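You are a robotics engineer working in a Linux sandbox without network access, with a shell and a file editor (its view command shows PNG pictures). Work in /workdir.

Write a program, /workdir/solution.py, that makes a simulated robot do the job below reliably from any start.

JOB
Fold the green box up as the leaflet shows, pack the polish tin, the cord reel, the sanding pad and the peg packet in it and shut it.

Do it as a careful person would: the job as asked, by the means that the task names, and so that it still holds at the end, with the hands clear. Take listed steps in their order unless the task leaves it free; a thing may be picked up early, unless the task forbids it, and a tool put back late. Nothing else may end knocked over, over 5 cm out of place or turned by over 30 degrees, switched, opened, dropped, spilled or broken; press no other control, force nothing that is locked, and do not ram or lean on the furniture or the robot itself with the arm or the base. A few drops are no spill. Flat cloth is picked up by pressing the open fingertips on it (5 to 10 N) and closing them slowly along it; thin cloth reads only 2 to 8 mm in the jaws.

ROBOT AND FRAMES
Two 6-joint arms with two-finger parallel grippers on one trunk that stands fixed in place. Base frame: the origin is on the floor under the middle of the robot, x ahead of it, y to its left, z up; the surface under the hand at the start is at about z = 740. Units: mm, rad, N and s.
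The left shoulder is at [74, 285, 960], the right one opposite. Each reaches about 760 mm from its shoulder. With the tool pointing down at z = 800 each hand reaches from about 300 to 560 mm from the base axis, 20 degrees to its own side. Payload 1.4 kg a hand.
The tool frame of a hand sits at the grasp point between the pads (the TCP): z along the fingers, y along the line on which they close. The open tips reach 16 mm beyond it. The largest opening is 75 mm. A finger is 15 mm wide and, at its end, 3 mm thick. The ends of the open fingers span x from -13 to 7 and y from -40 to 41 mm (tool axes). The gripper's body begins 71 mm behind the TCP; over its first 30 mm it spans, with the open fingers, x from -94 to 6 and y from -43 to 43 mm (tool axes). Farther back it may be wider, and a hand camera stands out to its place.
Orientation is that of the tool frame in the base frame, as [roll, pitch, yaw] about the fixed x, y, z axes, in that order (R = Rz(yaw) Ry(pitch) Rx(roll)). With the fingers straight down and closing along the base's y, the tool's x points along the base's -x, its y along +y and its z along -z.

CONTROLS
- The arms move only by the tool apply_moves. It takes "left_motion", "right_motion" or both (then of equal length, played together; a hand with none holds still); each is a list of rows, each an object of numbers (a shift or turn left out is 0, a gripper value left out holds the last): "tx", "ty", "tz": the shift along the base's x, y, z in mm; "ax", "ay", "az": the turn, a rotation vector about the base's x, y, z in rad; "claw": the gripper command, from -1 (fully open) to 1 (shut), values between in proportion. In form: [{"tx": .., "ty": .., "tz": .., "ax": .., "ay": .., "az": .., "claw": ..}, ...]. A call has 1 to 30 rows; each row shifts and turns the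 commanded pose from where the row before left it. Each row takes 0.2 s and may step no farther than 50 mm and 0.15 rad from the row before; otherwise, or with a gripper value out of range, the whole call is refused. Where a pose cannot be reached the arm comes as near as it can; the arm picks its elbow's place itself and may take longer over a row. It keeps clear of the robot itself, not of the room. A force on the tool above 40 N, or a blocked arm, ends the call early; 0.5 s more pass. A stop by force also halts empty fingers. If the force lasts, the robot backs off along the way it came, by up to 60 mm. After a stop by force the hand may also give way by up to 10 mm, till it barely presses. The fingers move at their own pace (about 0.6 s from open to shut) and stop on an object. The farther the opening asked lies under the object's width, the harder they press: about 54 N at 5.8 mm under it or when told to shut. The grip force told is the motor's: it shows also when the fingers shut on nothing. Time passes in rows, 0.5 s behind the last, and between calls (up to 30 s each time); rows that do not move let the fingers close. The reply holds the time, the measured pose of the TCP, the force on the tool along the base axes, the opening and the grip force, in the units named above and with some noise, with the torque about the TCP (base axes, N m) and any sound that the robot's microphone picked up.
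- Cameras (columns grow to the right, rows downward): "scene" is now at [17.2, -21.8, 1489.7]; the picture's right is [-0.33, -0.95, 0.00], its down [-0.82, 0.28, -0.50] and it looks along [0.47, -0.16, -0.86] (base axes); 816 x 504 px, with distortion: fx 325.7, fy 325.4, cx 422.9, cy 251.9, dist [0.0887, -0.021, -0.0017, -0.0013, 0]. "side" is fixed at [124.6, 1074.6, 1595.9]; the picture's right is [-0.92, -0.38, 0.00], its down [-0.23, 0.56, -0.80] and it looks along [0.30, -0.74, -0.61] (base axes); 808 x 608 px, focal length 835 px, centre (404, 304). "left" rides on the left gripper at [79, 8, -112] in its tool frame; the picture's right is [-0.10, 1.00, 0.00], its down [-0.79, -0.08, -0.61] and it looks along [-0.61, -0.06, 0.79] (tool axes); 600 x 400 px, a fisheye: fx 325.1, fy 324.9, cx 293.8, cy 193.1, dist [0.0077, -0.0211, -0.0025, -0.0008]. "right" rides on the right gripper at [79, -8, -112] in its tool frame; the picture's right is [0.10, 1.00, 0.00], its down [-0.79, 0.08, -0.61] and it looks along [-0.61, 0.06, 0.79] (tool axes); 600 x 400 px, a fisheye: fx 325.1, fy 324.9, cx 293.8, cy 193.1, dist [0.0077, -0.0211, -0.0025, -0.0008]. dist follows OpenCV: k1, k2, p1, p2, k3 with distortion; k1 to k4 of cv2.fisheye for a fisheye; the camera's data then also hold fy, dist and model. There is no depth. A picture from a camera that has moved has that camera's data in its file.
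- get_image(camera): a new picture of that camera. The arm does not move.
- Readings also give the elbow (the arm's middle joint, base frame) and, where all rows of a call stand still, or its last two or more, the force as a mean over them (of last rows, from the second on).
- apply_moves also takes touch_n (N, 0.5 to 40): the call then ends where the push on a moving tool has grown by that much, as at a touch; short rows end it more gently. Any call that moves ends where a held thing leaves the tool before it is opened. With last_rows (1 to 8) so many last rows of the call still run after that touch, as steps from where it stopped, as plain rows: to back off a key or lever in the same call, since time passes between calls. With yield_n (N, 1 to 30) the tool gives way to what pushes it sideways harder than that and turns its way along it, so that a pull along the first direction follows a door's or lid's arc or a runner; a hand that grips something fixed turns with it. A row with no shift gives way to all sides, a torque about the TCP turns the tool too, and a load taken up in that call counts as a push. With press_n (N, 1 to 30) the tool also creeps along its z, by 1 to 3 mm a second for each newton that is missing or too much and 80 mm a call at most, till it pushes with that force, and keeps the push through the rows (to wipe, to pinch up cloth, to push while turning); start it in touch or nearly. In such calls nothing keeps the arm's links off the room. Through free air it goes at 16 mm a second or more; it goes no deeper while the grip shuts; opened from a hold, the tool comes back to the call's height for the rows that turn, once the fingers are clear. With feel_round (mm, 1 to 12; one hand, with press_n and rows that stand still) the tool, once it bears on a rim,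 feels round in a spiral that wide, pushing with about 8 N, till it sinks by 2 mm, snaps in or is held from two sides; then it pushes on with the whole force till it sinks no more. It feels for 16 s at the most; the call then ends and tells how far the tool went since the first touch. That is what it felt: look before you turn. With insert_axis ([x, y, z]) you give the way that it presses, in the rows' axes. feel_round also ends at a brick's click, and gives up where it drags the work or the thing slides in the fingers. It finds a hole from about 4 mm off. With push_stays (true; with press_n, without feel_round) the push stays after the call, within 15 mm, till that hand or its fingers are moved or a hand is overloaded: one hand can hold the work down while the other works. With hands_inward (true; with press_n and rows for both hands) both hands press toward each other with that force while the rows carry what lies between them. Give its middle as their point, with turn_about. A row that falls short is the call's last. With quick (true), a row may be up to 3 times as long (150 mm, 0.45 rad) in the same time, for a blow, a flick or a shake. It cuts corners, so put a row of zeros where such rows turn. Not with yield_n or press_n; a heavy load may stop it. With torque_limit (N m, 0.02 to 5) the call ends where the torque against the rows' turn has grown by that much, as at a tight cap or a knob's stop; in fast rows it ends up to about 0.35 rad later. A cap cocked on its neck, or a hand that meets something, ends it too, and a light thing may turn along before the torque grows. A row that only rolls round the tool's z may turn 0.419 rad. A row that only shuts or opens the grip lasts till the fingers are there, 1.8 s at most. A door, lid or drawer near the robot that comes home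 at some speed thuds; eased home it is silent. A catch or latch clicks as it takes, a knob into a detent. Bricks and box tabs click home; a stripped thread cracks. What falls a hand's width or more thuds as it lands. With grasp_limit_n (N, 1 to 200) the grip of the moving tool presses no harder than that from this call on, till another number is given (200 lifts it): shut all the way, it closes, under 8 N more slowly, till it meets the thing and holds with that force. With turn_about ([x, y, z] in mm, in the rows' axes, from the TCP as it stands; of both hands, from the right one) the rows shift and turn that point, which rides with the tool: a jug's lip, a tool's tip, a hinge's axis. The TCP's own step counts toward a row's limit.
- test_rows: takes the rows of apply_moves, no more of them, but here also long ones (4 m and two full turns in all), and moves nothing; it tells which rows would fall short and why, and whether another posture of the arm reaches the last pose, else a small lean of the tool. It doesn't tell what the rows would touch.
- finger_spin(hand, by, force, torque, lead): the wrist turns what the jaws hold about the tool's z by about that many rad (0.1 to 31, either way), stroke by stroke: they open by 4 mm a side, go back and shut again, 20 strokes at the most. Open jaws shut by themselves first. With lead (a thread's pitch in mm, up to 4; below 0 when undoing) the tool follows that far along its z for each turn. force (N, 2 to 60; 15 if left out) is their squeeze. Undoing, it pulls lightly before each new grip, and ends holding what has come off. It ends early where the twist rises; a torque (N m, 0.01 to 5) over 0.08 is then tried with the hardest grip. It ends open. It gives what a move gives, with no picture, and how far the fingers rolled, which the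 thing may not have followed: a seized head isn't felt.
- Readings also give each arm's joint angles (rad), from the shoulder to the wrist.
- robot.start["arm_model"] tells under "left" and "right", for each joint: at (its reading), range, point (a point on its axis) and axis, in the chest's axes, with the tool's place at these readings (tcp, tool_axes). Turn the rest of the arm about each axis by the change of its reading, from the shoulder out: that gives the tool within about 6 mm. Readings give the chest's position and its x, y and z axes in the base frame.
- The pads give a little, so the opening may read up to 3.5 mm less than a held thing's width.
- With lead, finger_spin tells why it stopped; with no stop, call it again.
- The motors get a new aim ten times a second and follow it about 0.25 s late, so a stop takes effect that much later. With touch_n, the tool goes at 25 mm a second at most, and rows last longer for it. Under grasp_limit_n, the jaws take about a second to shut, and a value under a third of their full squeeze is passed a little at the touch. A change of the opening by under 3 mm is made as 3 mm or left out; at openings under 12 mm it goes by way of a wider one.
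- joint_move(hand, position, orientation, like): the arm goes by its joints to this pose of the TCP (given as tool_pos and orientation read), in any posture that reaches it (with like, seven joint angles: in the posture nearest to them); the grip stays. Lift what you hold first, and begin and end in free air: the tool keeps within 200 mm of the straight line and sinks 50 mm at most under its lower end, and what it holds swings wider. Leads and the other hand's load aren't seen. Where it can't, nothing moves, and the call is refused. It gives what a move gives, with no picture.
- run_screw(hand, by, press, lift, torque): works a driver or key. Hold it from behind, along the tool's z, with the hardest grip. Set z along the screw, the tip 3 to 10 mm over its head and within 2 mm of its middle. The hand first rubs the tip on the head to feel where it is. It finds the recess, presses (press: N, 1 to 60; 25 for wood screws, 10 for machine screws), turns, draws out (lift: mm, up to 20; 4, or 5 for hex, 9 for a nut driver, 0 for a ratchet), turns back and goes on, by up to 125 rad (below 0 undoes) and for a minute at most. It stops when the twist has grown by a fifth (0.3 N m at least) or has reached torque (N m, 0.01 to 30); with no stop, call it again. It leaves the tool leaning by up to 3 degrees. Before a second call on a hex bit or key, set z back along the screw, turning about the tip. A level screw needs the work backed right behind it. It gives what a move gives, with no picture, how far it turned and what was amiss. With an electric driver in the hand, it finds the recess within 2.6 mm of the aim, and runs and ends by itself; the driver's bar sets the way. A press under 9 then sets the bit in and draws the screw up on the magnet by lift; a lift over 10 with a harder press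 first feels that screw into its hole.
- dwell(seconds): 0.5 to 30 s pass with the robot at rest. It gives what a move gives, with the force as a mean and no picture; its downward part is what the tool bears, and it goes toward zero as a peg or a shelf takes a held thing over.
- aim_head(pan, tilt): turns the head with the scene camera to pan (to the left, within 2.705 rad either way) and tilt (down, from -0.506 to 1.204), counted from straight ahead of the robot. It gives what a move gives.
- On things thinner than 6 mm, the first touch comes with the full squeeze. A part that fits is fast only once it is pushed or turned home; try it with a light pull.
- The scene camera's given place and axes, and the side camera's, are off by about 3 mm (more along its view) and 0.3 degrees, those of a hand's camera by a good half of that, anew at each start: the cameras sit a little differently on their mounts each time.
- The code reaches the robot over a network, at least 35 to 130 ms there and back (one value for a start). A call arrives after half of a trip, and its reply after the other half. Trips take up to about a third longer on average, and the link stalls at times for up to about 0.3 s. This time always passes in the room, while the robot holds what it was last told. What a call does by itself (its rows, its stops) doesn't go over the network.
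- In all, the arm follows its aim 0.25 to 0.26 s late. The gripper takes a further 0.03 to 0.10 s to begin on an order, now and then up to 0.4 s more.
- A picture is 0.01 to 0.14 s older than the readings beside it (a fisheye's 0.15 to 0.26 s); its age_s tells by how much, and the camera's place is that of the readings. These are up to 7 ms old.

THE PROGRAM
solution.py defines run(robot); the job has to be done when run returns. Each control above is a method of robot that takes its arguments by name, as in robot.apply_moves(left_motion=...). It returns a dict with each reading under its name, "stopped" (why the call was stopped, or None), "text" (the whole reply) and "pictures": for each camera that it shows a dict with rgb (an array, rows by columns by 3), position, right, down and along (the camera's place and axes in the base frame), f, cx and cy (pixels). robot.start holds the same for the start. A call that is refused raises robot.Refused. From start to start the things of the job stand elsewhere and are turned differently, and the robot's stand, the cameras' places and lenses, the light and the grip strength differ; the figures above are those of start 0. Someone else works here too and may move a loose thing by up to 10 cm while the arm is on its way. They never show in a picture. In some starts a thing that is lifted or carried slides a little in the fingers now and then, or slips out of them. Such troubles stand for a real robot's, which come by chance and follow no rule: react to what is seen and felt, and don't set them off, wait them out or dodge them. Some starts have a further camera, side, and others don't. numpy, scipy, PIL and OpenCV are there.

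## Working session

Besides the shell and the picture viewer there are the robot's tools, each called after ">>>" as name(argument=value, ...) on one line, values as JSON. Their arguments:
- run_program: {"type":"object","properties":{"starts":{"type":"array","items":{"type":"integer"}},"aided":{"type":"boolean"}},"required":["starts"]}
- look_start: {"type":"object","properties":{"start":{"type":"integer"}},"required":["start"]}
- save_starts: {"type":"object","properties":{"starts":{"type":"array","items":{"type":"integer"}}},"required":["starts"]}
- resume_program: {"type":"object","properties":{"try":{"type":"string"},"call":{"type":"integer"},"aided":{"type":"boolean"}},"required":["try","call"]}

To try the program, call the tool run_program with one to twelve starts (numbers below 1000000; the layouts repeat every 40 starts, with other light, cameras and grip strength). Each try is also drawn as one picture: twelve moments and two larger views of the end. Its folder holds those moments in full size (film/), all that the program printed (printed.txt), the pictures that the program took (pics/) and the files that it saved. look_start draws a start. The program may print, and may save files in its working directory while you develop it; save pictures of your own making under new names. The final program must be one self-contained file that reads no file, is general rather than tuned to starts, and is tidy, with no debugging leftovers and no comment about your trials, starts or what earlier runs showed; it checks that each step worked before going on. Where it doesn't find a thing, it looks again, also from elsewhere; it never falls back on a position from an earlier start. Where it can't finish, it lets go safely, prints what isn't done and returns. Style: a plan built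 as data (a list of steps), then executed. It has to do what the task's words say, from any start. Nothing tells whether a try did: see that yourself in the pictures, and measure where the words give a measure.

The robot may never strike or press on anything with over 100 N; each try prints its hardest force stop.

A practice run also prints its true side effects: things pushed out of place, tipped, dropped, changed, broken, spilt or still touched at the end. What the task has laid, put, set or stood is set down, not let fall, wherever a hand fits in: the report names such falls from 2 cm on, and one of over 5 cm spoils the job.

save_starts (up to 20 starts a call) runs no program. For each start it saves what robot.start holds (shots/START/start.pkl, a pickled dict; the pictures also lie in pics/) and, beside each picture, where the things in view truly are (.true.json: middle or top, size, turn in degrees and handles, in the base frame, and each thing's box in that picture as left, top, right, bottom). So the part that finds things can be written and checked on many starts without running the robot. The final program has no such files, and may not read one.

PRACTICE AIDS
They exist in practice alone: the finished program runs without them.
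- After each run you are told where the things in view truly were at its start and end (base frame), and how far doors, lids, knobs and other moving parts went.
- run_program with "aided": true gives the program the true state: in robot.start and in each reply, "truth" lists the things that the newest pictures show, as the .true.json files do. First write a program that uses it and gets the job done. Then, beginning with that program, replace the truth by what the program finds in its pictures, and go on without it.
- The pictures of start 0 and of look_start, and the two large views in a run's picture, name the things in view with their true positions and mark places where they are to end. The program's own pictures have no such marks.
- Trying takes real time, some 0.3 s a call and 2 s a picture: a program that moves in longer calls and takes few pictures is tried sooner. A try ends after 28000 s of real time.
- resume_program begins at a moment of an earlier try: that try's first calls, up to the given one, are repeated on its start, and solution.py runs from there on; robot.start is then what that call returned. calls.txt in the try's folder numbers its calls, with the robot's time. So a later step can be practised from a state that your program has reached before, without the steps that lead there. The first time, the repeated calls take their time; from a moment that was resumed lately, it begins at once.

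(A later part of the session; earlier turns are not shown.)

```bash
cd /workdir; cut -c1-260 runs/061*/out.txt | awk '!/TEXT/ || c++<4'
```

```text
[0] === 0 find the blank t=0 real=0
[4]   edge (np.float64(236.0), np.float64(-0.01999999999999999)) at 491,34,16 err -1.9,5.6,0.4 
[4] === 1 calibrate roughly t=5 real=8
[5]   track at 491,34,16 err -1.9,5.6,0.4 
[7]   TEXT every row is in reach
[10]   TEXT every row is in reach
[13]   TEXT every row is in reach
[16]   TEXT every row is in reach
[41]   track at 491,34,16 err 0.0,4.2,0.4 
[41]   cal 11 [-2.1  3.7  0.4 -5.1  6.6 -8.2 -2.4  3.3  8.7 -0.7 -3.1 -0.1 -1.5 -0.8 -0.5] [ -5.1   3.8  -2.9   3.5  12.1 -15.    1.8   2.4   0.3  -1.9  -2.3  -0.1   0.    0.8  -1.4] [-0.  -0.2 -4.2 -0.1 -0.8 -0. ]
[41] === 2 clear the way t=54 real=81
[42]   set_aside polish tin
[45]   spot polish tin right [ 300. -294.    0.] err [0. 2. 0.]
[53]   set_aside cord reel
[56]   spot cord reel right [ 338. -140.    0.] err [-2.  3.  0.]
[65]   set_aside peg packet
[68]   spot peg packet right [ 406. -224.  138.] err [-2.  2.  3.]
[77]   set_aside sanding pad
[80]   spot sanding pad right [ 560. -208.  132.] err [-4.  1.  2.]
[89] === 3 slide the blank to its place t=133 real=185
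[89]   slide 12
[99]   track at 431,19,5 err -3.5,3.3,-0.5 
[99]   slide 12
[109]   track at 424,18,4 err 0.1,4.2,0.3 
[109]   slide 12
[119]   track at 419,19,4 err 0.0,4.0,-0.5 
[119]   slide 12
[129]   track at 415,20,3 err 0.2,4.3,-0.0 
[129]   slide 12
[139]   track at 412,21,3 err -0.1,3.5,-0.4 
[139]   slide 12
[149]   track at 412,21,3 err -0.4,3.5,-0.5 
[149]   slide 12
[159]   track at 411,21,3 err 0.3,3.9,-0.5 
[159]   slide 12
[169]   track at 411,21,2 err -0.4,3.8,0.4 
[169]   slide 12
[179]   track at 410,21,2 err -0.1,4.0,0.3 
[179]   slide 12
[189]   track at 409,21,2 err -0.0,3.8,0.1 
[189]   TROUBLE the box will not slide to its place
[192]   track at 409,21,2 err -0.0,3.8,0.1 
[192]   slide 12
[202]   track at 409,21,2 err -0.4,3.8,0.1 
[202]   slide 12
[212]   track at 408,21,2 err 0.2,3.8,-0.0 
[212]   slide 12
[222]   track at 408,21,2 err -0.2,3.9,-0.1 
[222]   slide 12
[232]   track at 408,21,2 err -0.3,4.0,-0.1 
[232]   slide 12
[242]   track at 407,21,2 err -0.1,4.1,-0.2 
[242]   slide 12
[252]   track at 407,21,2 err -0.2,4.1,-0.2 
[252]   slide 12
[262]   track at 407,21,2 err -0.2,4.1,-0.2 
[262]   slide 12
[272]   track at 406,21,2 err 0.2,4.0,-0.3 
[272]   slide 12
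[282]   track at 406,21,2 err 0.1,4.0,-0.3 
[282]   slide 12
[292]   track at 406,22,2 err -0.2,3.4,-0.4 
[292]   TROUBLE the box will not slide to its place
[295]   track at 406,22,2 err -0.2,3.4,-0.4 
[295]   slide 12
[305]   track at 405,21,2 err 0.2,4.2,-0.5 
[305]   slide 12
[315]   track at 405,21,1 err -0.2,4.2,0.4 
[315]   slide 12
[325]   track at 404,21,1 err 0.1,3.8,0.2 
[325]   slide 12
[335]   track at 404,21,1 err -0.6,3.6,0.1 
[335] === 4 calibrate t=654 real=859
[336]   track at 404,21,1 err -0.6,3.6,0.1 
[402]   track at 404,21,1 err 0.0,2.1,0.0 
[402]   cal 32 [-2.4  2.   1.  -5.   6.9 -8.2 -1.5  1.9  5.9 -0.4 -2.8 -0.1 -1.1 -0.4 -0.6] [ -4.2   3.9  -0.9   2.8  12.  -13.5   6.2   0.5   2.4  -1.3  -3.9   0.1  -0.    1.5  -2. ] [-0.3 -0.  -4.5 -0.4 -1.  -0.3]
[402] END t=730 real=961
```

```bash
cd /workdir; cat dev/e23.py dev/e24.py dev/e25.py; for r in runs/0{3[6-9],4[0-9],5[0-9],60}*; do echo $r $(grep -c . $r/out.txt) $(tail -n 22 $r/solution.py | grep -a -m1 -o 'sweep2(g.*\|pinchup(g,.*\|holdside(g,.*' | cut -c1-60); done
```

```text
def run(robot):
    g=Rig(robot,STATE); h='right'; g.locate(); g.hide=('left back ear','right back ear')
    W=g.B@flat(0,-86.5,90); b=A(0,0,0)
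    g.go({h:pegO((-95,100),55,0)},W,step=40); sync(g,h)
    g.go({h:[pegO((-70,14),55,0),pegO((-28,18),55,0)]},W)
    b=servo(g,h,W,[pegO((-12,40),50,0,(2,0))],b,step=8)
    for o in (10,20,30,40,50,62):
        k=pegO((-12+o/20,40+o/30),50+o/12,o,(2,0)); k.p=k.p+b
        ok=g.go({h:k},W); g.show(h,o,W,k.tip); g.show('left'); g.look(h); g.pic('left'); g.p(g.last['left_elbow'],g.last['right_elbow'])
        if not ok: break
STATE=dict(cal=CAL8,B=np.eye(4).tolist())
def run(robot):
    g=Rig(robot,STATE); rng=np.random.default_rng(1); I=np.eye(4); out=[]
    g.go({'left':K((300,250,960),DOWN),'right':K((300,-250,960),DOWN)},I)
    for h in g.cal: sync(g,h)
    for i in range(28):
        keys={}
        for h,sg in (('left',1),('right',-1)):
            while 1:
                p=A(rng.uniform(300,480),sg*rng.uniform(130,300),rng.uniform(880,920)); R=lean(-90*sg+rng.uniform(-80,80),rng.uniform(0,55),sg*rng.uniform(-110,60))
                T=T_(R,p-R@A(-3,0,16)); q=ik(h,T)
                if room(q)>15 and np.linalg.norm(fk(h,q)[0][:3,3]-T[:3,3])<1 and (T@A(80,0,-112,1))[2]>900: break
            keys[h]=K(p,R)
        for j in range(4):
            if j: keys={h:K(k.p+rng.normal(0,(12,6,3)[j-1],3),rv(rng.normal(0,.03,3))@k.R) for h,k in keys.items()}
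            c0={h:ik(h,g.cmd[h]) for h in keys}
            ok=g.go(keys,I,step=30 if j==0 else 8)
            if not ok:
                for h in g.cal: sync(g,h)
                continue
            r1={h:g.q(h) for h in keys}
            if j==3: g.wait(2)
            for h in keys: out.append((h,j,c0[h],ik(h,g.cmd[h]),r1[h],g.q(h),g.last[h+'_wrist_force']))
    pickle.dump(out,open('free.pkl','wb'))
def run(robot):
    g=Rig(robot,STATE); h='right'; g.locate(); g.hide=('left back ear','right back ear')
    W=g.B@flat(0,-86.5,90); b=A(0,0,0)
    def go(*keys,**kw):
        nonlocal b
        b=servo(g,h,W,list(keys),b,step=8,**kw); k=keys[-1]; g.show(h,f'{k.p[[0,2]]} b={b} I={g.tip(h,W,k.tip*A(1,-1,1))} LF={g.last["left_wrist_force"][2]}',W,k.tip); g.look(h)
    g.go({h:pegO((-95,100),55,0)},W,step=40); sync(g,h)
    g.go({h:[pegO((-70,14),55,0),pegO((-28,18),55,0)]},W)
    go(pegO((-7,34),50,0,(4,1))); g.wait(2)
    g.go({h:[pegO((-30,28),55,0),pegO((-75,36),55,0),pegO((-75,36),55,42)]},W)
    rise(g,'left'); g.locate(); again=holdside(g,'left'); g.locate(); g.mark('h')
    W=g.B@flat(0,-86.5,90); b=A(0,0,0)
    g.go({h:pegO((-45,34),55,42)},W)
    go(pegO((-2,34),55,42,(5,0)),mask=(0,1,1)); g.mark('f')
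    go(pegOI((-2,34),(28,58),(5,-3)),mask=(0,1,1))
    go(pegOI((-2,32),(30,46),(4,-4)),mask=(0,1,1))
    go(pegOI((-2,28),(27,34),(3,-4)),mask=(0,1,1)); g.mark('f2')
    go(pegOI((-2,22),(19,23),(2,-4)),mask=(0,1,1))
    g.go({h:pegO((-2,20),0,9,(0,-5),n=5,clamp=True)},W,grasp_limit_n=30); g.show(h,'',W); g.look(h); g.mark('f3')
runs/036_start8 20 pinchup(g,'right',g.B@flat(0,-141.4,90),47,'inner wall',-1,2
runs/037_start8 23
runs/038_start8 36
runs/039_start8 24
runs/040_start48 2
runs/040_start8 2
runs/041_start8 27
runs/042_start8 26
runs/043_start8 20 holdside(g,'left'); g.locate(); g.mark('h')
runs/044_start8 13 sweep2(g,h,W,R,name,r=36,start=40,k=0.22,rest=60,forces=(10,
runs/045_start8 23 sweep2(g,'right',g.B@flat(-86.5,-25,0),lean(90,30,90),'left
runs/046_start8 23 holdside(g,'right',su); g.locate()
runs/047_start8 23 pinchup(g,'right',g.B@flat(0,-141.4,90),47,'inner wall',-1,2
runs/048_start8 59
runs/049_start8 36
runs/050_start8 26
runs/051_start8 23
runs/052_start8 15
runs/053_start8 30 pinchup(g,L,g.B@W,Ln,nm,side,24); overroll(g,L,W,side,30); u
runs/054_start8 28
runs/055_start8 29
runs/056_start8 10
runs/057_start8 34
runs/058_start8 64
runs/059_start8 21
runs/060_start8 17
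```

```bash
cd /workdir; grep -n "pinchup(\|hold(g" dev/e1*.py dev/e2[0-2].py | cut -c1-220; for r in 044 045 046 047 048 052; do echo "## $r"; cat runs/$r*/out.txt | sed 's,front ear,fe,g;s,back ear,be,g;s,left ,L,g;s,right ,R,g;s,front wall,fw,;s,inner wall,iw,;s,wall top,wt,' | cut -c1-175 | head -34; done
```

```text
dev/e10.py:4:    hold(g,'left',0,60,lean(-90,25,90))
dev/e10.py:8:    hold(g,'right',0,-50,lean(90,25,-90))
dev/e11.py:11:    hold(g,'left',30,50,lean(-90,25,-90),N=18)
dev/e11.py:15:    g.locate(); hold(g,'right',0,110,lean(90,30,90),N=18)
dev/e13.py:16:    hold(g,'left',0,60,lean(-90,30,-90))
dev/e13.py:19:    hold(g,'right',0,-45,lean(90,25,90),o=30)
dev/e14.py:4:    hold(g,'left',0,25,lean(-90,30,-90),N=18,o=30)
dev/e16.py:9:    hold(g,'left',0,35,lean(-90,35,-90),N=18,o=30); g.mark('q')
dev/e17.py:10:    hold(g,'left',0,35,lean(-90,35,-90),N=18,o=30); g.mark('q')
dev/e18.py:4:    hold(g,'left',0,45,lean(-90,35,-90),N=20,o=20)
dev/e18.py:10:    hold(g,'right',0,-45,lean(90,25,90),o=30)
dev/e19.py:4:    hold(g,'left',0,45,lean(-90,35,-90),N=20,o=20)
dev/e21.py:6:    hold(g,'right',0,-45,lean(90,25,90),o=30)
dev/e21.py:9:    W=pinchup(g,'right',g.B@flat(0,-141.4,90),47,'inner wall',-1,21); overroll(g,'right',W,-1,35); g.locate()
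dev/e21.py:10:    hold(g,'left',0,35,lean(-90,38,-90),N=18,o=30)
## 044
     136 Rside 100 103.0 [-1.6 -0.2  9. ] [-1.6  0.   9. ]
     138 Rside 118 117.9 [ 1.3 -0.4  5.5] [-0.3  0.  14.4]
     140 Rside 132 131.4 [ 1.  -1.5  1.6] [ 0.7  0.  16.1]
[142] 10 r tip=[24.9  1.6 24.9] F=[-4.7  0.8  9.9] open=0.0
   [143]  t 354.8 [379.0, -35.0, 741.0] 3.0 0 Lside=78 Rbe=-12 Rfe=-12 Rside=140
[145] 16 r tip=[31.   2.8 19.4] F=[-5.4  2.3 16.4] open=0.0
   [146]  t 358.1 [379.0, -35.0, 741.0] 3.0 0 Lside=78 Rbe=-30 Rfe=-30 Rside=148
[148] 22 r tip=[35.2  3.  11.8] F=[-5.9  2.6 23.4] open=0.0
   [149]  t 361.3 [379.0, -35.0, 741.0] 3.0 0 Lside=78 Rbe=-78 Rfe=-78 Rside=161
   [151]  t 364.9 [379.0, -35.0, 741.0] 3.0 0 Lside=78 Rbe=-78 Rfe=-78 Rside=161
   [153] rest t 371.0 [379.0, -35.0, 741.0] 3.0 0 Lside=78 Rbe=-44 Rfe=-44 Rside=95
MARK s 153
   [155]  t 381.6 [379.0, -35.0, 741.0] 3.0 0 Lside=78 Rbe=-44 Rfe=-44 Rside=95
## 045
     158 Lside 100 106.8 [-4.5 -0.5 -1.7] [-4.5  0.  -1.7]
     160 Lside 118 122.8 [-2.7 -0.1 -0.2] [-7.2  0.  -1.9]
     162 Lside 132 134.6 [-0.2  0.2  0.2] [-7.4  0.  -1.7]
[164] 10 r tip=[23.3 -0.8 29.1] F=[-4.3 -1.4  7.8] open=0.3
   [165]  t 382.8 [379.0, -35.0, 741.0] 3.0 0 Lbe=-8 Lfe=-8 Lside=138 Rbe=-44 Rfe=-44 Rside=95
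[167] 16 r tip=[26.4 -1.1 25.2] F=[-6.8 -1.6 13.9] open=0.0
   [168]  t 385.8 [379.0, -35.0, 741.0] 3.0 0 Lbe=-27 Lfe=-27 Lside=146 Rbe=-44 Rfe=-44 Rside=95
[170] 22 r tip=[30.  -1.6 17.8] F=[-5.8  0.5 14.6] open=0.0
   [171]  t 388.8 [379.0, -35.0, 741.0] 3.0 0 Lbe=-73 Lfe=-74 Lside=160 Rbe=-44 Rfe=-44 Rside=95
   [173]  t 392.4 [380.0, -35.0, 741.0] 3.0 0 Lbe=-75 Lfe=-75 Lside=160 Rbe=-44 Rfe=-44 Rside=95
   [175] rest t 396.4 [380.0, -35.0, 741.0] 3.0 0 Lbe=-41 Lfe=-41 Lside=94 Rbe=-44 Rfe=-44 Rside=95
MARK s 175
   [184] held t 412.3 [381.0, -32.0, 745.0] 2.0 2 back wall=2 fw=-9 Lbe=-41 Lfe=29 Lside=109 Rbe=-44 Rfe=-44 Rside=95 wt=6
   [186] rest t 415.7 [383.0, -33.0, 741.0] 3.0 0 Lbe=-40 Lfe=4 Lside=94 Rbe=-44 Rfe=-44 Rside=95
   [195] held t 432.6 [383.0, -32.0, 744.0] 3.0 1 back wall=2 fw=-6 iw=2 Lbe=-40 Lfe=4 Lside=94 Rbe=-43 Rfe=20 Rside=110 wt=3
   [197] rest t 436.1 [377.0, -38.0, 741.0] 0.0 0 Lbe=-40 Lfe=4 Lside=94 Rbe=-43 Rfe=5 Rside=94
MARK d 202
   [213] held t 471.9 [379.0, -43.0, 743.0] 0.0 1 back wall=-4 Lbe=24 Lfe=2 Lside=104 Rbe=-43 Rfe=5 Rside=94
   [215] rest t 475.1 [380.0, -43.0, 741.0] -1.0 0 Lbe=4 Lfe=2 Lside=94 Rbe=-43 Rfe=5 Rside=94
   [224] held t 491.2 [380.0, -43.0, 741.0] -1.0 0 Lbe=4 Lfe=2 Lside=94 Rbe=138 Rfe=5 Rside=91
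   [226] rest t 494.3 [380.0, -43.0, 741.0] -1.0 0 Lbe=4 Lfe=2 Lside=94 Rbe=80 Rfe=5 Rside=91
   [232]  t 504.6 [379.0, -42.0, 742.0] -1.0 0 Lbe=4 Lfe=2 Lside=94 Rbe=80 Rfe=5 Rside=91
MARK e 232
## 046
[184] pinch r tip=[ 85.58 -31.17   6.51] F=[-2.85 -0.85 15.8 ] open=2.1
   [185]  t 416.9 [379.0, -35.0, 742.0] 3.0 0 Lbe=-41 Lfe=-41 Lside=94 Rbe=-44 Rfe=-44 Rside=85
   [195] held t 434.8 [379.0, -35.0, 742.0] 3.0 0 Lbe=-41 Lfe=-40 Lside=94 Rbe=145 Rfe=-44 Rside=85
   [197] rest t 437.8 [379.0, -35.0, 742.0] 3.0 0 Lbe=-41 Lfe=-40 Lside=94 Rbe=84 Rfe=-44 Rside=85
   [201] released t 446.4 [379.0, -35.0, 741.0] 3.0 0 Lbe=-40 Lfe=-40 Lside=94 Rbe=84 Rfe=-44 Rside=90
[206] pinch r tip=[-88.8 -31.9   9.1] F=[-1.  -0.6 18.9] open=2.1
   [207]  t 454.5 [380.0, -36.0, 742.0] 3.0 0 Lbe=-40 Lfe=-40 Lside=85 Rbe=84 Rfe=-44 Rside=90
   [217] held t 472.1 [380.0, -35.0, 742.0] 3.0 0 Lbe=150 Lfe=-40 Lside=84 Rbe=84 Rfe=-44 Rside=90
   [219] rest t 475.2 [380.0, -35.0, 742.0] 3.0 0 Lbe=87 Lfe=-40 Lside=84 Rbe=84 Rfe=-44 Rside=90
   [223] released t 484.3 [382.0, -35.0, 742.0] 3.0 0 Lbe=87 Lfe=-40 Lside=89 Rbe=84 Rfe=-44 Rside=90
MARK d 225
[230] pinch l tip=[85.8 32.4  9.3] F=[-2.7  3.3 17.6] open=2.1
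   [231]  t 499.0 [380.0, -36.0, 741.0] 3.0 0 Lbe=87 Lfe=-40 Lside=89 Rbe=84 Rfe=-43 Rside=85
   [241] held t 516.9 [380.0, -36.0, 741.0] 3.0 0 Lbe=87 Lfe=-40 Lside=89 Rbe=84 Rfe=149 Rside=85
   [243] rest t 519.9 [380.0, -36.0, 741.0] 3.0 0 Lbe=87 Lfe=-40 Lside=89 Rbe=84 Rfe=87 Rside=85
   [247] released t 528.7 [380.0, -39.0, 741.0] 3.0 0 Lbe=87 Lfe=-40 Lside=89 Rbe=84 Rfe=86 Rside=90
[252] pinch l tip=[-89.1  31.4  10. ] F=[-0.5  2.4 20.4] open=2.1
   [253]  t 536.8 [377.0, -39.0, 741.0] 3.0 0 Lbe=87 Lfe=-40 Lside=85 Rbe=84 Rfe=86 Rside=90
   [263] held t 554.7 [377.0, -39.0, 741.0] 3.0 0 Lbe=87 Lfe=145 Lside=85 Rbe=84 Rfe=86 Rside=90
   [265] rest t 557.7 [377.0, -39.0, 741.0] 3.0 0 Lbe=87 Lfe=84 Lside=85 Rbe=84 Rfe=86 Rside=90
   [269] released t 566.3 [377.0, -39.0, 742.0] 3.0 0 Lbe=87 Lfe=84 Lside=89 Rbe=84 Rfe=86 Rside=90
   [273]  t 571.0 [377.0, -39.0, 742.0] 3.0 0 Lbe=87 Lfe=84 Lside=89 Rbe=84 Rfe=86 Rside=90
MARK e 273
## 047
   [279] rolled open=45.3 iw=-1.1 tip=[-5.23  3.18 12.34]
   [292] wiggled 10 open=2.7 iw=78.4 tip=[-1.   5.6  2.1]
   [296] over t 606.1 [378.0, -41.0, 741.0] 3.0 0 iw=104 Lfe=84 Lside=89 Rfe=90 Rside=92 wt=18
[302] pinch l tip=[-86.5  36.2   8. ] F=[-0.1  0.3 17.6] open=2.1
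   [303]  t 617.2 [377.0, -41.0, 741.0] 3.0 0 iw=84 Lfe=84 Lside=90 Rfe=87 Rside=92 wt=6
   [307] carried t 622.9 [378.0, -40.0, 742.0] 4.0 0 fw=69 iw=34 Lfe=88 Lside=90 Rfe=89 Rside=91 wt=5
   [309] rest t 626.8 [378.0, -40.0, 741.0] 4.0 0 fw=36 iw=56 Lfe=85 Lside=90 Rfe=87 Rside=91 wt=6
MARK r 309
[314] [-1. 30.] b=[ 0.   1.4 -5. ] I=[28.  -0.7 69.8] r tip=[ 2.1 -0.6 31.7] F=[-3.3 -0.5  2.1] open=46.2
   [315]  t 634.4 [378.0, -40.0, 741.0] 4.0 0 fw=90 iw=60 Lfe=90 Lside=90 Rfe=90 Rside=91 wt=7
MARK f 316
[318] [-1. 30.] b=[0.  2.  0.3] I=[32.2 -0.3 53.7] r tip=[ 1.6 -0.3 27.2] F=[-5.  -4.5  0.3] open=38.7
   [319]  t 636.5 [378.0, -40.0, 741.0] 4.0 0 fw=90 iw=86 Lfe=90 Lside=90 Rfe=90 Rside=91 wt=12
[321] [-1. 28.] b=[0.  2.6 0.8] I=[34.5 -0.6 41.8] r tip=[ 1.7 -0.7 27.4] F=[-3.4  1.   0.3] open=35.1
   [322]  t 637.8 [378.0, -40.0, 741.0] 4.0 0 fw=90 iw=102 Lfe=90 Lside=90 Rfe=90 Rside=91 wt=15
[325] [-1. 24.] b=[ 0.   3.8 -4.2] I=[30.2 -0.6 33.2] r tip=[ 1.3 -0.7 26.8] F=[-2.2  0.3  5.2] open=28.5
   [326]  t 639.6 [378.0, -40.0, 741.0] 4.0 0 fw=90 iw=117 Lfe=90 Lside=90 Rfe=90 Rside=91 wt=16
MARK f2 327
[329] [-1. 20.] b=[  0.    4.9 -10. ] I=[20.8 -0.6 25.2] r tip=[ 0.8 -0.6 24. ] F=[-2.1  0.   8.8] open=18.3
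   [330]  t 641.6 [378.0, -40.0, 741.0] 4.0 0 fw=90 iw=136 Lfe=90 Lside=90 Rfe=90 Rside=91 wt=18
[332]  r tip=[ 5.3 -1.4 24.1] F=[-1.1  4.1  8.1] open=12.9
   [333]  t 644.1 [378.0, -40.0, 741.0] 4.0 0 fw=91 iw=132 Lfe=90 Lside=90 Rfe=90 Rside=91 wt=34
MARK f3 333
## 048
[314] [-1. 30.] b=[ 0.   -0.27 -3.92] I=[25.38  0.01 69.68] r tip=[-0.62  0.11 31.73] F=[-1.32  1.19  1.1 ] open=46.2
   [315]  t 634.2 [378.0, -40.0, 741.0] 4.0 0 fw=86 iw=61 Lfe=89 Lside=90 Rfe=90 Rside=91 wt=7
[316] [-1. 30.] b=[ 0.  -0.4 -2.8] I=[31.   0.1 55.5] r tip=[ 0.5  0.1 28.8] F=[-4.7 -2.8  3.1] open=38.4
   [317]  t 635.4 [378.0, -40.0, 741.0] 4.0 0 fw=90 iw=84 Lfe=90 Lside=90 Rfe=90 Rside=91 wt=12
[318] [-1. 28.] b=[ 0.  -0.2 -2.2] I=[32.5 -0.1 41.9] r tip=[-0.2 -0.1 27.3] F=[-2.  -1.7  4.4] open=35.1
   [319]  t 636.7 [378.0, -40.0, 741.0] 4.0 0 fw=90 iw=105 Lfe=90 Lside=90 Rfe=90 Rside=91 wt=16
[320] [-1. 24.] b=[ 0.  -0.2 -1.4] I=[28.5 -0.1 29.3] r tip=[-0.5 -0.1 23.1] F=[-1.8  0.   4.3] open=28.2
   [321]  t 637.9 [378.0, -40.0, 741.0] 4.0 0 fw=90 iw=126 Lfe=90 Lside=90 Rfe=90 Rside=91 wt=16
[322] [-1. 22.] b=[ 0.  -0.3 -2.5] I=[20.6  0.2 23.5] r tip=[ 0.6  0.2 23.2] F=[-2.3  1.9  6.5] open=20.1
   [323]  t 639.1 [378.0, -40.0, 741.0] 4.0 0 fw=90 iw=135 Lfe=90 Lside=90 Rfe=90 Rside=91 wt=22
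[324]  r tip=[ 5.6 -0.6 20.4] F=[-0.7  3.7 10.8] open=15.6
   [325]  t 641.1 [378.0, -40.0, 741.0] 4.0 0 fw=91 iw=131 Lfe=90 Lside=90 Rfe=90 Rside=91 wt=35
MARK f3 325
   [328]  t 644.7 [378.0, -40.0, 743.0] 4.0 1 fw=91 iw=123 Lfe=90 Lside=90 Rfe=90 Rside=91 wt=56
MARK u 328
UNREACH L[ 55.  -82.5 110. ] [-45.4  74.1 -75.9  79.2 -13.5  43.9]
  [329] TEXT Lhand out of reach, approached as far as the arm can: row 1 (row 1: the arm would meet the other arm; short by 25.0 mm and 0.035 rad)
   SHORT/STOP None
UNREACH L[ 55.  -82.5  62. ] [-45.4  79.2 -75.9  74.1 -13.5  43.8]
  [330] TEXT Lhand out of reach, approached as far as the arm can: row 1 (row 1: the arm would meet the other arm; short by 17.0 mm and 0.017 rad)
   SHORT/STOP None
[330]  l tip=[-86.3  27.8 102. ] F=[-1.1  0.3 -0.7] open=0.0
   [331]  t 646.9 [378.0, -40.0, 743.0] 4.0 1 fw=91 iw=122 Lfe=90 Lside=90 Rfe=90 Rside=91 wt=58
MARK t 331
UNREACH L[ 55.  -81.5  56. ] [-45.4  82.  -74.8  74.2 -13.1  43.9]
  [333] TEXT Lhand out of reach, approached as far as the arm can: row 1 (row 1: the arm would meet the other arm; short by 17.0 mm and 0.017 rad)
   SHORT/STOP None
[333] 5 l tip=[-85.4  26.7 101.4] F=[-2.4  3.4 -1. ] open=0.0
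[333]  r tip=[ 2.3  0.2 17.5] F=[-0.1 -0.2  9.2] open=8.4
   [334]  t 648.9 [378.0, -40.0, 743.0] 4.0 1 fw=91 iw=121 Lfe=90 Lside=90 Rfe=90 Rside=91 wt=58
UNREACH L[ 55.  -81.5  54. ] [-45.4  85.3 -73.2  75.1 -12.6  43.9]
  [335] TEXT Lhand out of reach, approached as far as the arm can: row 1 (row 1: the arm would meet the other arm; short by 18.0 mm and 0.035 rad)
   SHORT/STOP None
[335] 12 l tip=[-84.1  26.1 100.7] F=[-2.   2.9 -0.5] open=0.0
## 052
[341] 5 r tip=[ 8.57  1.45 51.6 ] F=[-0.49  0.13  3.5 ] open=0.0
   [342]  t 661.0 [378.0, -41.0, 742.0] 4.0 0 fw=91 iw=121 Lfe=90 Lside=90 Rside=91 wt=58
[343] 12 r tip=[ 8.   1.5 50.4] F=[-0.7  0.4 10.6] open=0.0
   [344]  t 662.5 [378.0, -41.0, 741.0] 4.0 0 fw=90 iw=119 Lfe=90 Lside=90 Rside=91 wt=60
  [345] TEXT heard: click, click
[345] 20 r tip=[ 8.6  1.7 47.8] F=[-1.9  1.  18.6] open=0.0
   [346]  t 663.9 [378.0, -41.0, 741.0] 4.0 0 fw=90 iw=101 Lfe=90 Lside=90 Rside=91 wt=80
[347] 28 r tip=[ 7.8  3.9 45.1] F=[-0.9 -2.5 25.9] open=0.0
   [348]  t 665.4 [378.0, -41.0, 741.0] 4.0 0 fw=90 iw=91 Lfe=90 Lside=90 Rside=91 wt=90
[349] 34 r tip=[ 7.9  5.6 41.6] F=[-2.  -2.3 28.4] open=0.0
   [350]  t 666.8 [378.0, -41.0, 741.0] 4.0 0 fw=90 iw=87 Lfe=90 Lside=90 Rside=91 wt=94
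MARK p 350
   [353]  t 669.3 [378.0, -42.0, 741.0] 4.0 0 fw=90 iw=87 Lfe=90 Lside=90 Rside=91 wt=94
   [355]  t 672.1 [378.0, -42.0, 741.0] 4.0 0 fw=89 iw=87 Lfe=90 Lside=90 Rside=91 wt=92
MARK g 355
```

```bash
cd /workdir; cat dev/e18.py dev/e19.py; for r in 051 053 055 058 059 060; do echo "## $r"; cat runs/$r*/out.txt | sed 's,front ear,fe,g;s,back ear,be,g;s,left ,L,g;s,right ,R,g;s,front wall,fw,;s,inner wall,iw,;s,wall top,wt,;s,lid wing,w,g;s,back wall,bw,;s,lid flap,tuck,;s/t [0-9.]* \[/[/' | grep -v "TEXT\|MARK" | cut -c1-135 | head -$([ $r = 051 ] && echo 9 || ([ $r = 055 ] && echo 4 || echo 40)); done
```

```text
def run(robot):
    g=Rig(robot,STATE)
    carry(g,'right','polish tin',(420,-420)); away(g,'right'); g.locate()
    hold(g,'left',0,45,lean(-90,35,-90),N=20,o=20)
    sweep(g,'right',g.B@flat(-86.5,-25,0),lean(90,30,90),'left side')
    sweep(g,'right',g.B@flat(86.5,-25,180),lean(90,30,90),'right side')
    g.mark('s'); g.pic('side')
    for su,nm in ((-1,'left side'),(1,'right side')): ear(g,'right',su,-1,lean(90,35,90),90)
    away(g,'right'); away(g,'left'); g.locate(); g.mark('d')
    hold(g,'right',0,-45,lean(90,25,90),o=30)
    for su in (-1,1): ear(g,'left',su,1,lean(-90,35,-90),90)
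    away(g,'left'); away(g,'right'); g.locate(); g.pic('side'); g.look('scene'); g.mark('e')
def run(robot):
    g=Rig(robot,STATE)
    carry(g,'right','polish tin',(420,-420)); away(g,'right'); g.locate()
    hold(g,'left',0,45,lean(-90,35,-90),N=20,o=20)
    sweep(g,'right',g.B@flat(-86.5,-25,0),lean(90,30,90),'left side',wait=30)
    for i,w in enumerate((2,10,30,90)): sweep(g,'right',g.B@flat(86.5,-25,180),lean(90,30,90),'right side',wait=w,enter=i==0,leave=i==3)
    g.mark('s')
## 051
[330]  l tip=[-22.74 -79.97  11.87] F=[-0.66  3.45  1.  ] open=0.0
   [331]  [378.0, -40.0, 743.0] 4.0 1 fw=91 iw=121 Lfe=90 Lside=90 Rside=91 wt=58
[332]  l tip=[-25.7 -78.1   0.1] F=[ 0.3  2.8 11.3] open=0.0
   [333]  [378.0, -41.0, 743.0] 4.0 1 fw=91 iw=121 Lfe=90 Lside=90 Rside=91 wt=58
   [335]  [378.0, -41.0, 742.0] 4.0 0 fw=91 iw=121 Lfe=90 Lside=90 Rside=91 wt=58
[335]  r tip=[ 3.6  0.3 19.2] F=[ 0.   0.7 -0.8] open=20.4
   [337]  [378.0, -41.0, 742.0] 4.0 0 fw=91 iw=121 Lfe=90 Lside=90 Rside=91 wt=58
[339] 5 r tip=[ 1.   2.4 50.4] F=[-0.5  0.3  3.2] open=0.0
   [340]  [378.0, -41.0, 742.0] 4.0 0 fw=91 iw=121 Lfe=90 Lside=90 Rside=91 wt=58
## 053
   [363] rolled open=46.8 Rw=5.4 tip=[ 2.61 -1.91 12.47]
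   [380] wiggled 13 open=11.1 Rw=75.0 tip=[-8.5 -1.7  1.2]
   [384] over [376.0, -41.0, 742.0] 3.0 0 Rw=116
   [388] rest [375.0, -41.0, 742.0] 3.0 0 Rw=65
   [393] rolled open=43.2 Lw=14.6 tip=[-3.7  2.3 11.6]
   [404] wiggled 8 open=2.4 Lw=87.7 tip=[-4.   6.4  1.8]
   [408] over [373.0, -41.0, 742.0] 4.0 0 Lw=117 Rw=65
   [412] rest [371.0, -39.0, 741.0] 4.0 0 Lw=66 Rw=65
   [417] rolled open=52.5 tuck=47.4 tip=[-6.3 -1.3 15.6]
   [427] wiggled 7 open=3.0 tuck=87.2 tip=[-1.4 -3.2  1.5]
   [431] over [372.0, -40.0, 742.0] 4.0 0 Lw=66 tuck=114 Rw=65
   [435] rest [371.0, -41.0, 742.0] 4.0 0 Lw=66 tuck=64 Rw=65
     443 Rw 110 106.9 [2.6 0.2 6.3] [2.6 0.  6.3] [6.4, 2.0, 0.4]
     445 Rw 130 129.3 [1.1 1.  2.1] [3.8 0.  8.5] [1.6, 1.0, 2.6]
     447 Rw 150 152.3 [-1.   2.   1.7] [ 2.8  0.  10.2] [2.2, -0.6, 3.5]
     449 Rw 170 167.5 [ 1.3  1.9 -0.2] [4.1 0.  9.9] [3.4, 0.5, 3.3]
     451 Rw 170 168.8 [1.  2.1 0.3] [ 5.1  0.  10.3] [3.6, -0.6, 3.6]
     453 Rw 170 172.0 [-2.9  2.7  1.3] [ 2.2  0.  11.6] [3.2, -0.8, 2.9]
   [455]  [372.0, -40.0, 742.0] 4.0 0 Lw=66 tuck=64 Rw=172
   [457] rest [372.0, -40.0, 742.0] 4.0 0 Lw=66 tuck=64 Rw=102
     461 Lw 110 104.4 [-2.6  0.5 -1. ] [-2.6  0.  -1. ] [-5.0, -0.3, 1.4]
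     463 Lw 130 115.0 [3.7 0.2 0.5] [ 1.1  0.  -0.5] [-4.0, 0.0, 2.2]
     465 Lw 150 132.9 [ 8.1 -0.6  1.8] [9.2 0.  1.3] [-7.0, -1.6, 6.6]
     467 Lw 170 168.9 [ 7.5 -1.   3.1] [16.7  0.   4.4] [-0.4, -0.4, 6.8]
     469 Lw 170 169.7 [ 6.7 -1.   3.4] [23.4  0.   7.7] [-3.0, -1.3, 4.0]
     471 Lw 170 168.8 [ 6.6 -1.3  2.7] [25.   0.  10.5] [-4.2, -2.1, 4.0]
   [473]  [372.0, -40.0, 742.0] 4.0 0 Lw=169 tuck=64 Rw=102
   [475] rest [372.0, -40.0, 742.0] 4.0 0 Lw=99 tuck=64 Rw=102
## 055
   [489] held [371.0, -46.0, 741.0] 4.0 0 Lbe=86 Lw=99 tuck=64 Rbe=162 Rw=102
   [491] rest [371.0, -46.0, 741.0] 4.0 0 Lbe=86 Lw=99 tuck=64 Rbe=96 Rw=102
   [499] held [371.0, -46.0, 741.0] 4.0 0 Lbe=165 Lw=99 tuck=64 Rbe=95 Rw=102
   [501] rest [371.0, -46.0, 741.0] 4.0 0 Lbe=98 Lw=99 tuck=64 Rbe=95 Rw=102
## 058
   SHORT/STOP None
   SHORT/STOP None
sanding pad 69.3
   SHORT/STOP None
   SHORT/STOP None
cord reel 73.5
   SHORT/STOP None
polish tin [ 38.4 -31.5  13. ] -176.0
sanding pad [-106.6 -311.9   10. ] -25.0
peg packet [-27.1 -34.8  14. ] 5.0
cord reel [-39.4 226.3  27. ] 94.0
   [556]  [374.0, -45.0, 742.0] 5.0 0 Lbe=98 Lw=99 tuck=90 Rbe=90 Rw=102
   [559] up [373.0, -49.0, 743.0] 6.0 1 Lbe=98 Lw=99 lid=12 tuck=50 Rbe=90 Rw=102
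[559]  l tip=[-41.3  19.5 219.6] F=[-2.2 -1.1 -0.4] open=2.1
   [561] rest [374.0, -49.0, 741.0] 6.0 0 Lbe=98 Lw=99 tuck=63 Rbe=90 Rw=102
   [564] behind [374.0, -48.0, 741.0] 6.0 0 bw=24 Lbe=98 Lw=99 tuck=63 Rbe=90 Rw=102
   [566] 45 50 [374.0, -48.0, 741.0] 6.0 0 bw=47 Lbe=98 Lw=99 lid=4 tuck=63 Rbe=90 Rw=102
   [568] 68 75 [374.0, -48.0, 742.0] 6.0 1 bw=67 Lbe=98 Lw=99 lid=8 tuck=63 Rbe=90 Rw=101
   [570] 85 95 [373.0, -48.0, 741.0] 6.0 0 bw=86 Lbe=98 Lw=99 lid=8 tuck=63 Rbe=90 Rw=101
   [572] low [374.0, -48.0, 741.0] 6.0 0 bw=90 Lbe=98 Lw=99 lid=8 tuck=63 Rbe=90 Rw=101
   [574] 110 [374.0, -48.0, 741.0] 6.0 0 bw=91 Lbe=98 Lw=99 lid=18 tuck=63 Rbe=95 Rw=101
[574]  l tip=[ 17.7  -2.2 101.3] F=[-2.5 -1.5  1.8] open=60.0
   [576] 125 [374.0, -49.0, 741.0] 6.0 0 bw=91 Lbe=98 Lw=99 lid=31 tuck=63 Rbe=96 Rw=101
[576]  l tip=[29.7 -1.5 95.7] F=[-2.6 -1.6  3.1] open=60.0
   [578] 140 [374.0, -49.0, 741.0] 6.0 0 bw=91 Lbe=98 Lw=99 lid=47 tuck=63 Rbe=97 Rw=101
[578]  l tip=[-1.2 -1.1 31.6] F=[-2.8 -2.   2.2] open=70.8
   [580] 150 [374.0, -49.0, 741.0] 6.0 0 bw=91 Lbe=98 Lw=99 lid=59 tuck=63 Rbe=97 Rw=101
[580]  l tip=[ 0.  -1.8 30.2] F=[-2.  -0.4  1.5] open=67.8
   [582] 158 [374.0, -49.0, 741.0] 6.0 0 bw=91 Lbe=98 Lw=99 lid=65 tuck=63 Rbe=97 Rw=101
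[582]  l tip=[-1.4 -1.6 31.7] F=[-3.1 -3.1  2.9] open=67.8
   [585] (140, 115) 50 [374.0, -49.0, 741.0] 6.0 0 bw=91 Lbe=98 Lw=99 lid=64 tuck=65 Rbe=97 Rw=101
[585]  r tip=[162.4  -1.4  75.3] F=[-0.4  1.2  0.7] open=50.4
   [588] (142, 100) 50 [374.0, -49.0, 741.0] 6.0 0 bw=91 Lbe=98 Lw=99 lid=68 tuck=64 Rbe=97 Rw=101
[588]  r tip=[163.3  -0.5  61.5] F=[ 0.4 -1.2  1.6] open=50.4
   [591] (144, 92) 40 [374.0, -49.0, 741.0] 6.0 0 bw=90 Lbe=98 Lw=99 lid=68 tuck=68 Rbe=96 Rw=101
[591]  r tip=[153.8  -2.3  69.6] F=[ 0.7 -0.6  2.4] open=41.4
   [594] (145, 90) 30 [374.0, -49.0, 741.0] 6.0 0 bw=88 Lbe=98 Lw=99 lid=69 tuck=69 Rbe=96 Rw=101
[594]  r tip=[149.9  -2.4  74. ] F=[0.6 0.6 1.6] open=41.4
   [597] (145, 82) 29 [374.0, -49.0, 741.0] 6.0 0 bw=86 Lbe=98 Lw=99 lid=73 tuck=68 Rbe=96 Rw=101
[597]  r tip=[148.5  -2.5  72. ] F=[ 0.6 -0.3  4.1] open=41.7
## 059
   [586] 170 102 [374.0, -49.0, 741.0] 6.0 0 bw=91 Lbe=98 Lw=99 lid=65 tuck=63 Rbe=97 Rw=101
[586]  r tip=[171.1   1.3 104.3] F=[0.9 0.4 0.3] open=30.3
   [589] 164 94 [374.0, -49.0, 741.0] 6.0 0 bw=91 Lbe=98 Lw=99 lid=65 tuck=77 Rbe=96 Rw=101
[589]  r tip=[163.2   1.4  95.7] F=[1.4 0.2 0.7] open=30.3
   [592] 157 84 [374.0, -49.0, 741.0] 6.0 0 bw=86 Lbe=96 Lw=99 lid=73 tuck=96 Rbe=95 Rw=101
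[592]  r tip=[151.9  -1.5  86.6] F=[2.3 0.4 0.5] open=30.6
   [595] 159 68 [374.0, -48.0, 741.0] 6.0 0 bw=86 Lbe=91 Lw=99 lid=76 tuck=99 Rbe=91 Rw=101
[595]  r tip=[152.9  -1.5  72.7] F=[1.2 0.7 2. ] open=30.6
   [598] 160.5 56 [374.0, -48.0, 741.0] 6.0 0 bw=86 Lbe=90 Lw=99 lid=80 tuck=99 Rbe=90 Rw=101
[598]  r tip=[154.1  -1.7  60.5] F=[2.8 0.  1. ] open=30.6
   [601] off [373.0, -48.0, 741.0] 6.0 0 bw=86 Lbe=90 Lw=99 lid=80 tuck=88 Rbe=90 Rw=101
   [604] 65 [373.0, -48.0, 741.0] 6.0 0 bw=86 Lbe=89 Lw=99 lid=80 tuck=88 Rbe=89 Rw=101
[604]  r tip=[148.7   2.   86.6] F=[ 2.4  2.4 11.6] open=0.0
   [606] 56 [373.0, -48.0, 741.0] 6.0 0 bw=86 Lbe=89 Lw=98 lid=81 tuck=88 Rbe=89 Rw=101
[606]  r tip=[148.8   1.9  85.9] F=[ 5.  -1.5 15.6] open=0.0
   [608] 52 [373.0, -48.0, 741.0] 6.0 0 bw=86 Lbe=89 Lw=98 lid=81 tuck=88 Rbe=89 Rw=101
[608]  r tip=[148.9   1.8  85. ] F=[ 5.5  0.9 24.1] open=0.0
   [612] free [373.0, -49.0, 741.0] 5.0 0 bw=86 Lbe=89 Lw=98 lid=80 tuck=88 Rbe=89 Rw=101
   [615]  [373.0, -49.0, 741.0] 5.0 0 bw=86 Lbe=89 Lw=98 lid=80 tuck=88 Rbe=89 Rw=101
## 060
   [602] 160 56 [373.0, -47.0, 741.0] 6.0 0 bw=87 Lbe=89 Lw=99 lid=85 tuck=94
[602]  r tip=[157.8  -2.5  52.5] F=[ 0.8 -1.  -0.4] open=22.2
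   [605] 161 56 [373.0, -47.0, 741.0] 6.0 0 bw=87 Lbe=89 Lw=99 lid=88 tuck=90
[605]  r tip=[158.5  -2.4  51.5] F=[1.8 3.7 0.3] open=16.2
   [608] off [373.0, -47.0, 741.0] 6.0 0 bw=87 Lbe=89 Lw=99 lid=88 tuck=90
   [611] 65 [373.0, -47.0, 741.0] 6.0 0 bw=87 Lbe=89 Lw=99 lid=88 tuck=90
[611]  r tip=[148.4  -0.3  65.4] F=[0.1 0.4 0.9] open=0.0
   [613] 56 [373.0, -47.0, 741.0] 6.0 0 bw=87 Lbe=89 Lw=98 lid=92 tuck=88
[613]  r tip=[149.9  -0.1  53. ] F=[-0.7  2.   1.7] open=0.0
   [615] 52 [373.0, -48.0, 741.0] 5.0 0 bw=88 Lbe=89 Lw=98 lid=95 tuck=85
[615]  r tip=[152.4  -3.3  43.7] F=[-0.5  2.9  3.9] open=0.0
   [617] 52 [373.0, -48.0, 741.0] 5.0 0 bw=88 Lbe=89 Lw=98 lid=95 tuck=85
[617]  r tip=[152.4  -3.4  42.3] F=[-0.2  3.  11.7] open=0.0
   [621] free [373.0, -48.0, 741.0] 5.0 0 bw=88 Lbe=89 Lw=98 lid=95 tuck=85
   [624]  [373.0, -48.0, 741.0] 5.0 0 bw=88 Lbe=89 Lw=98 lid=95 tuck=85
```

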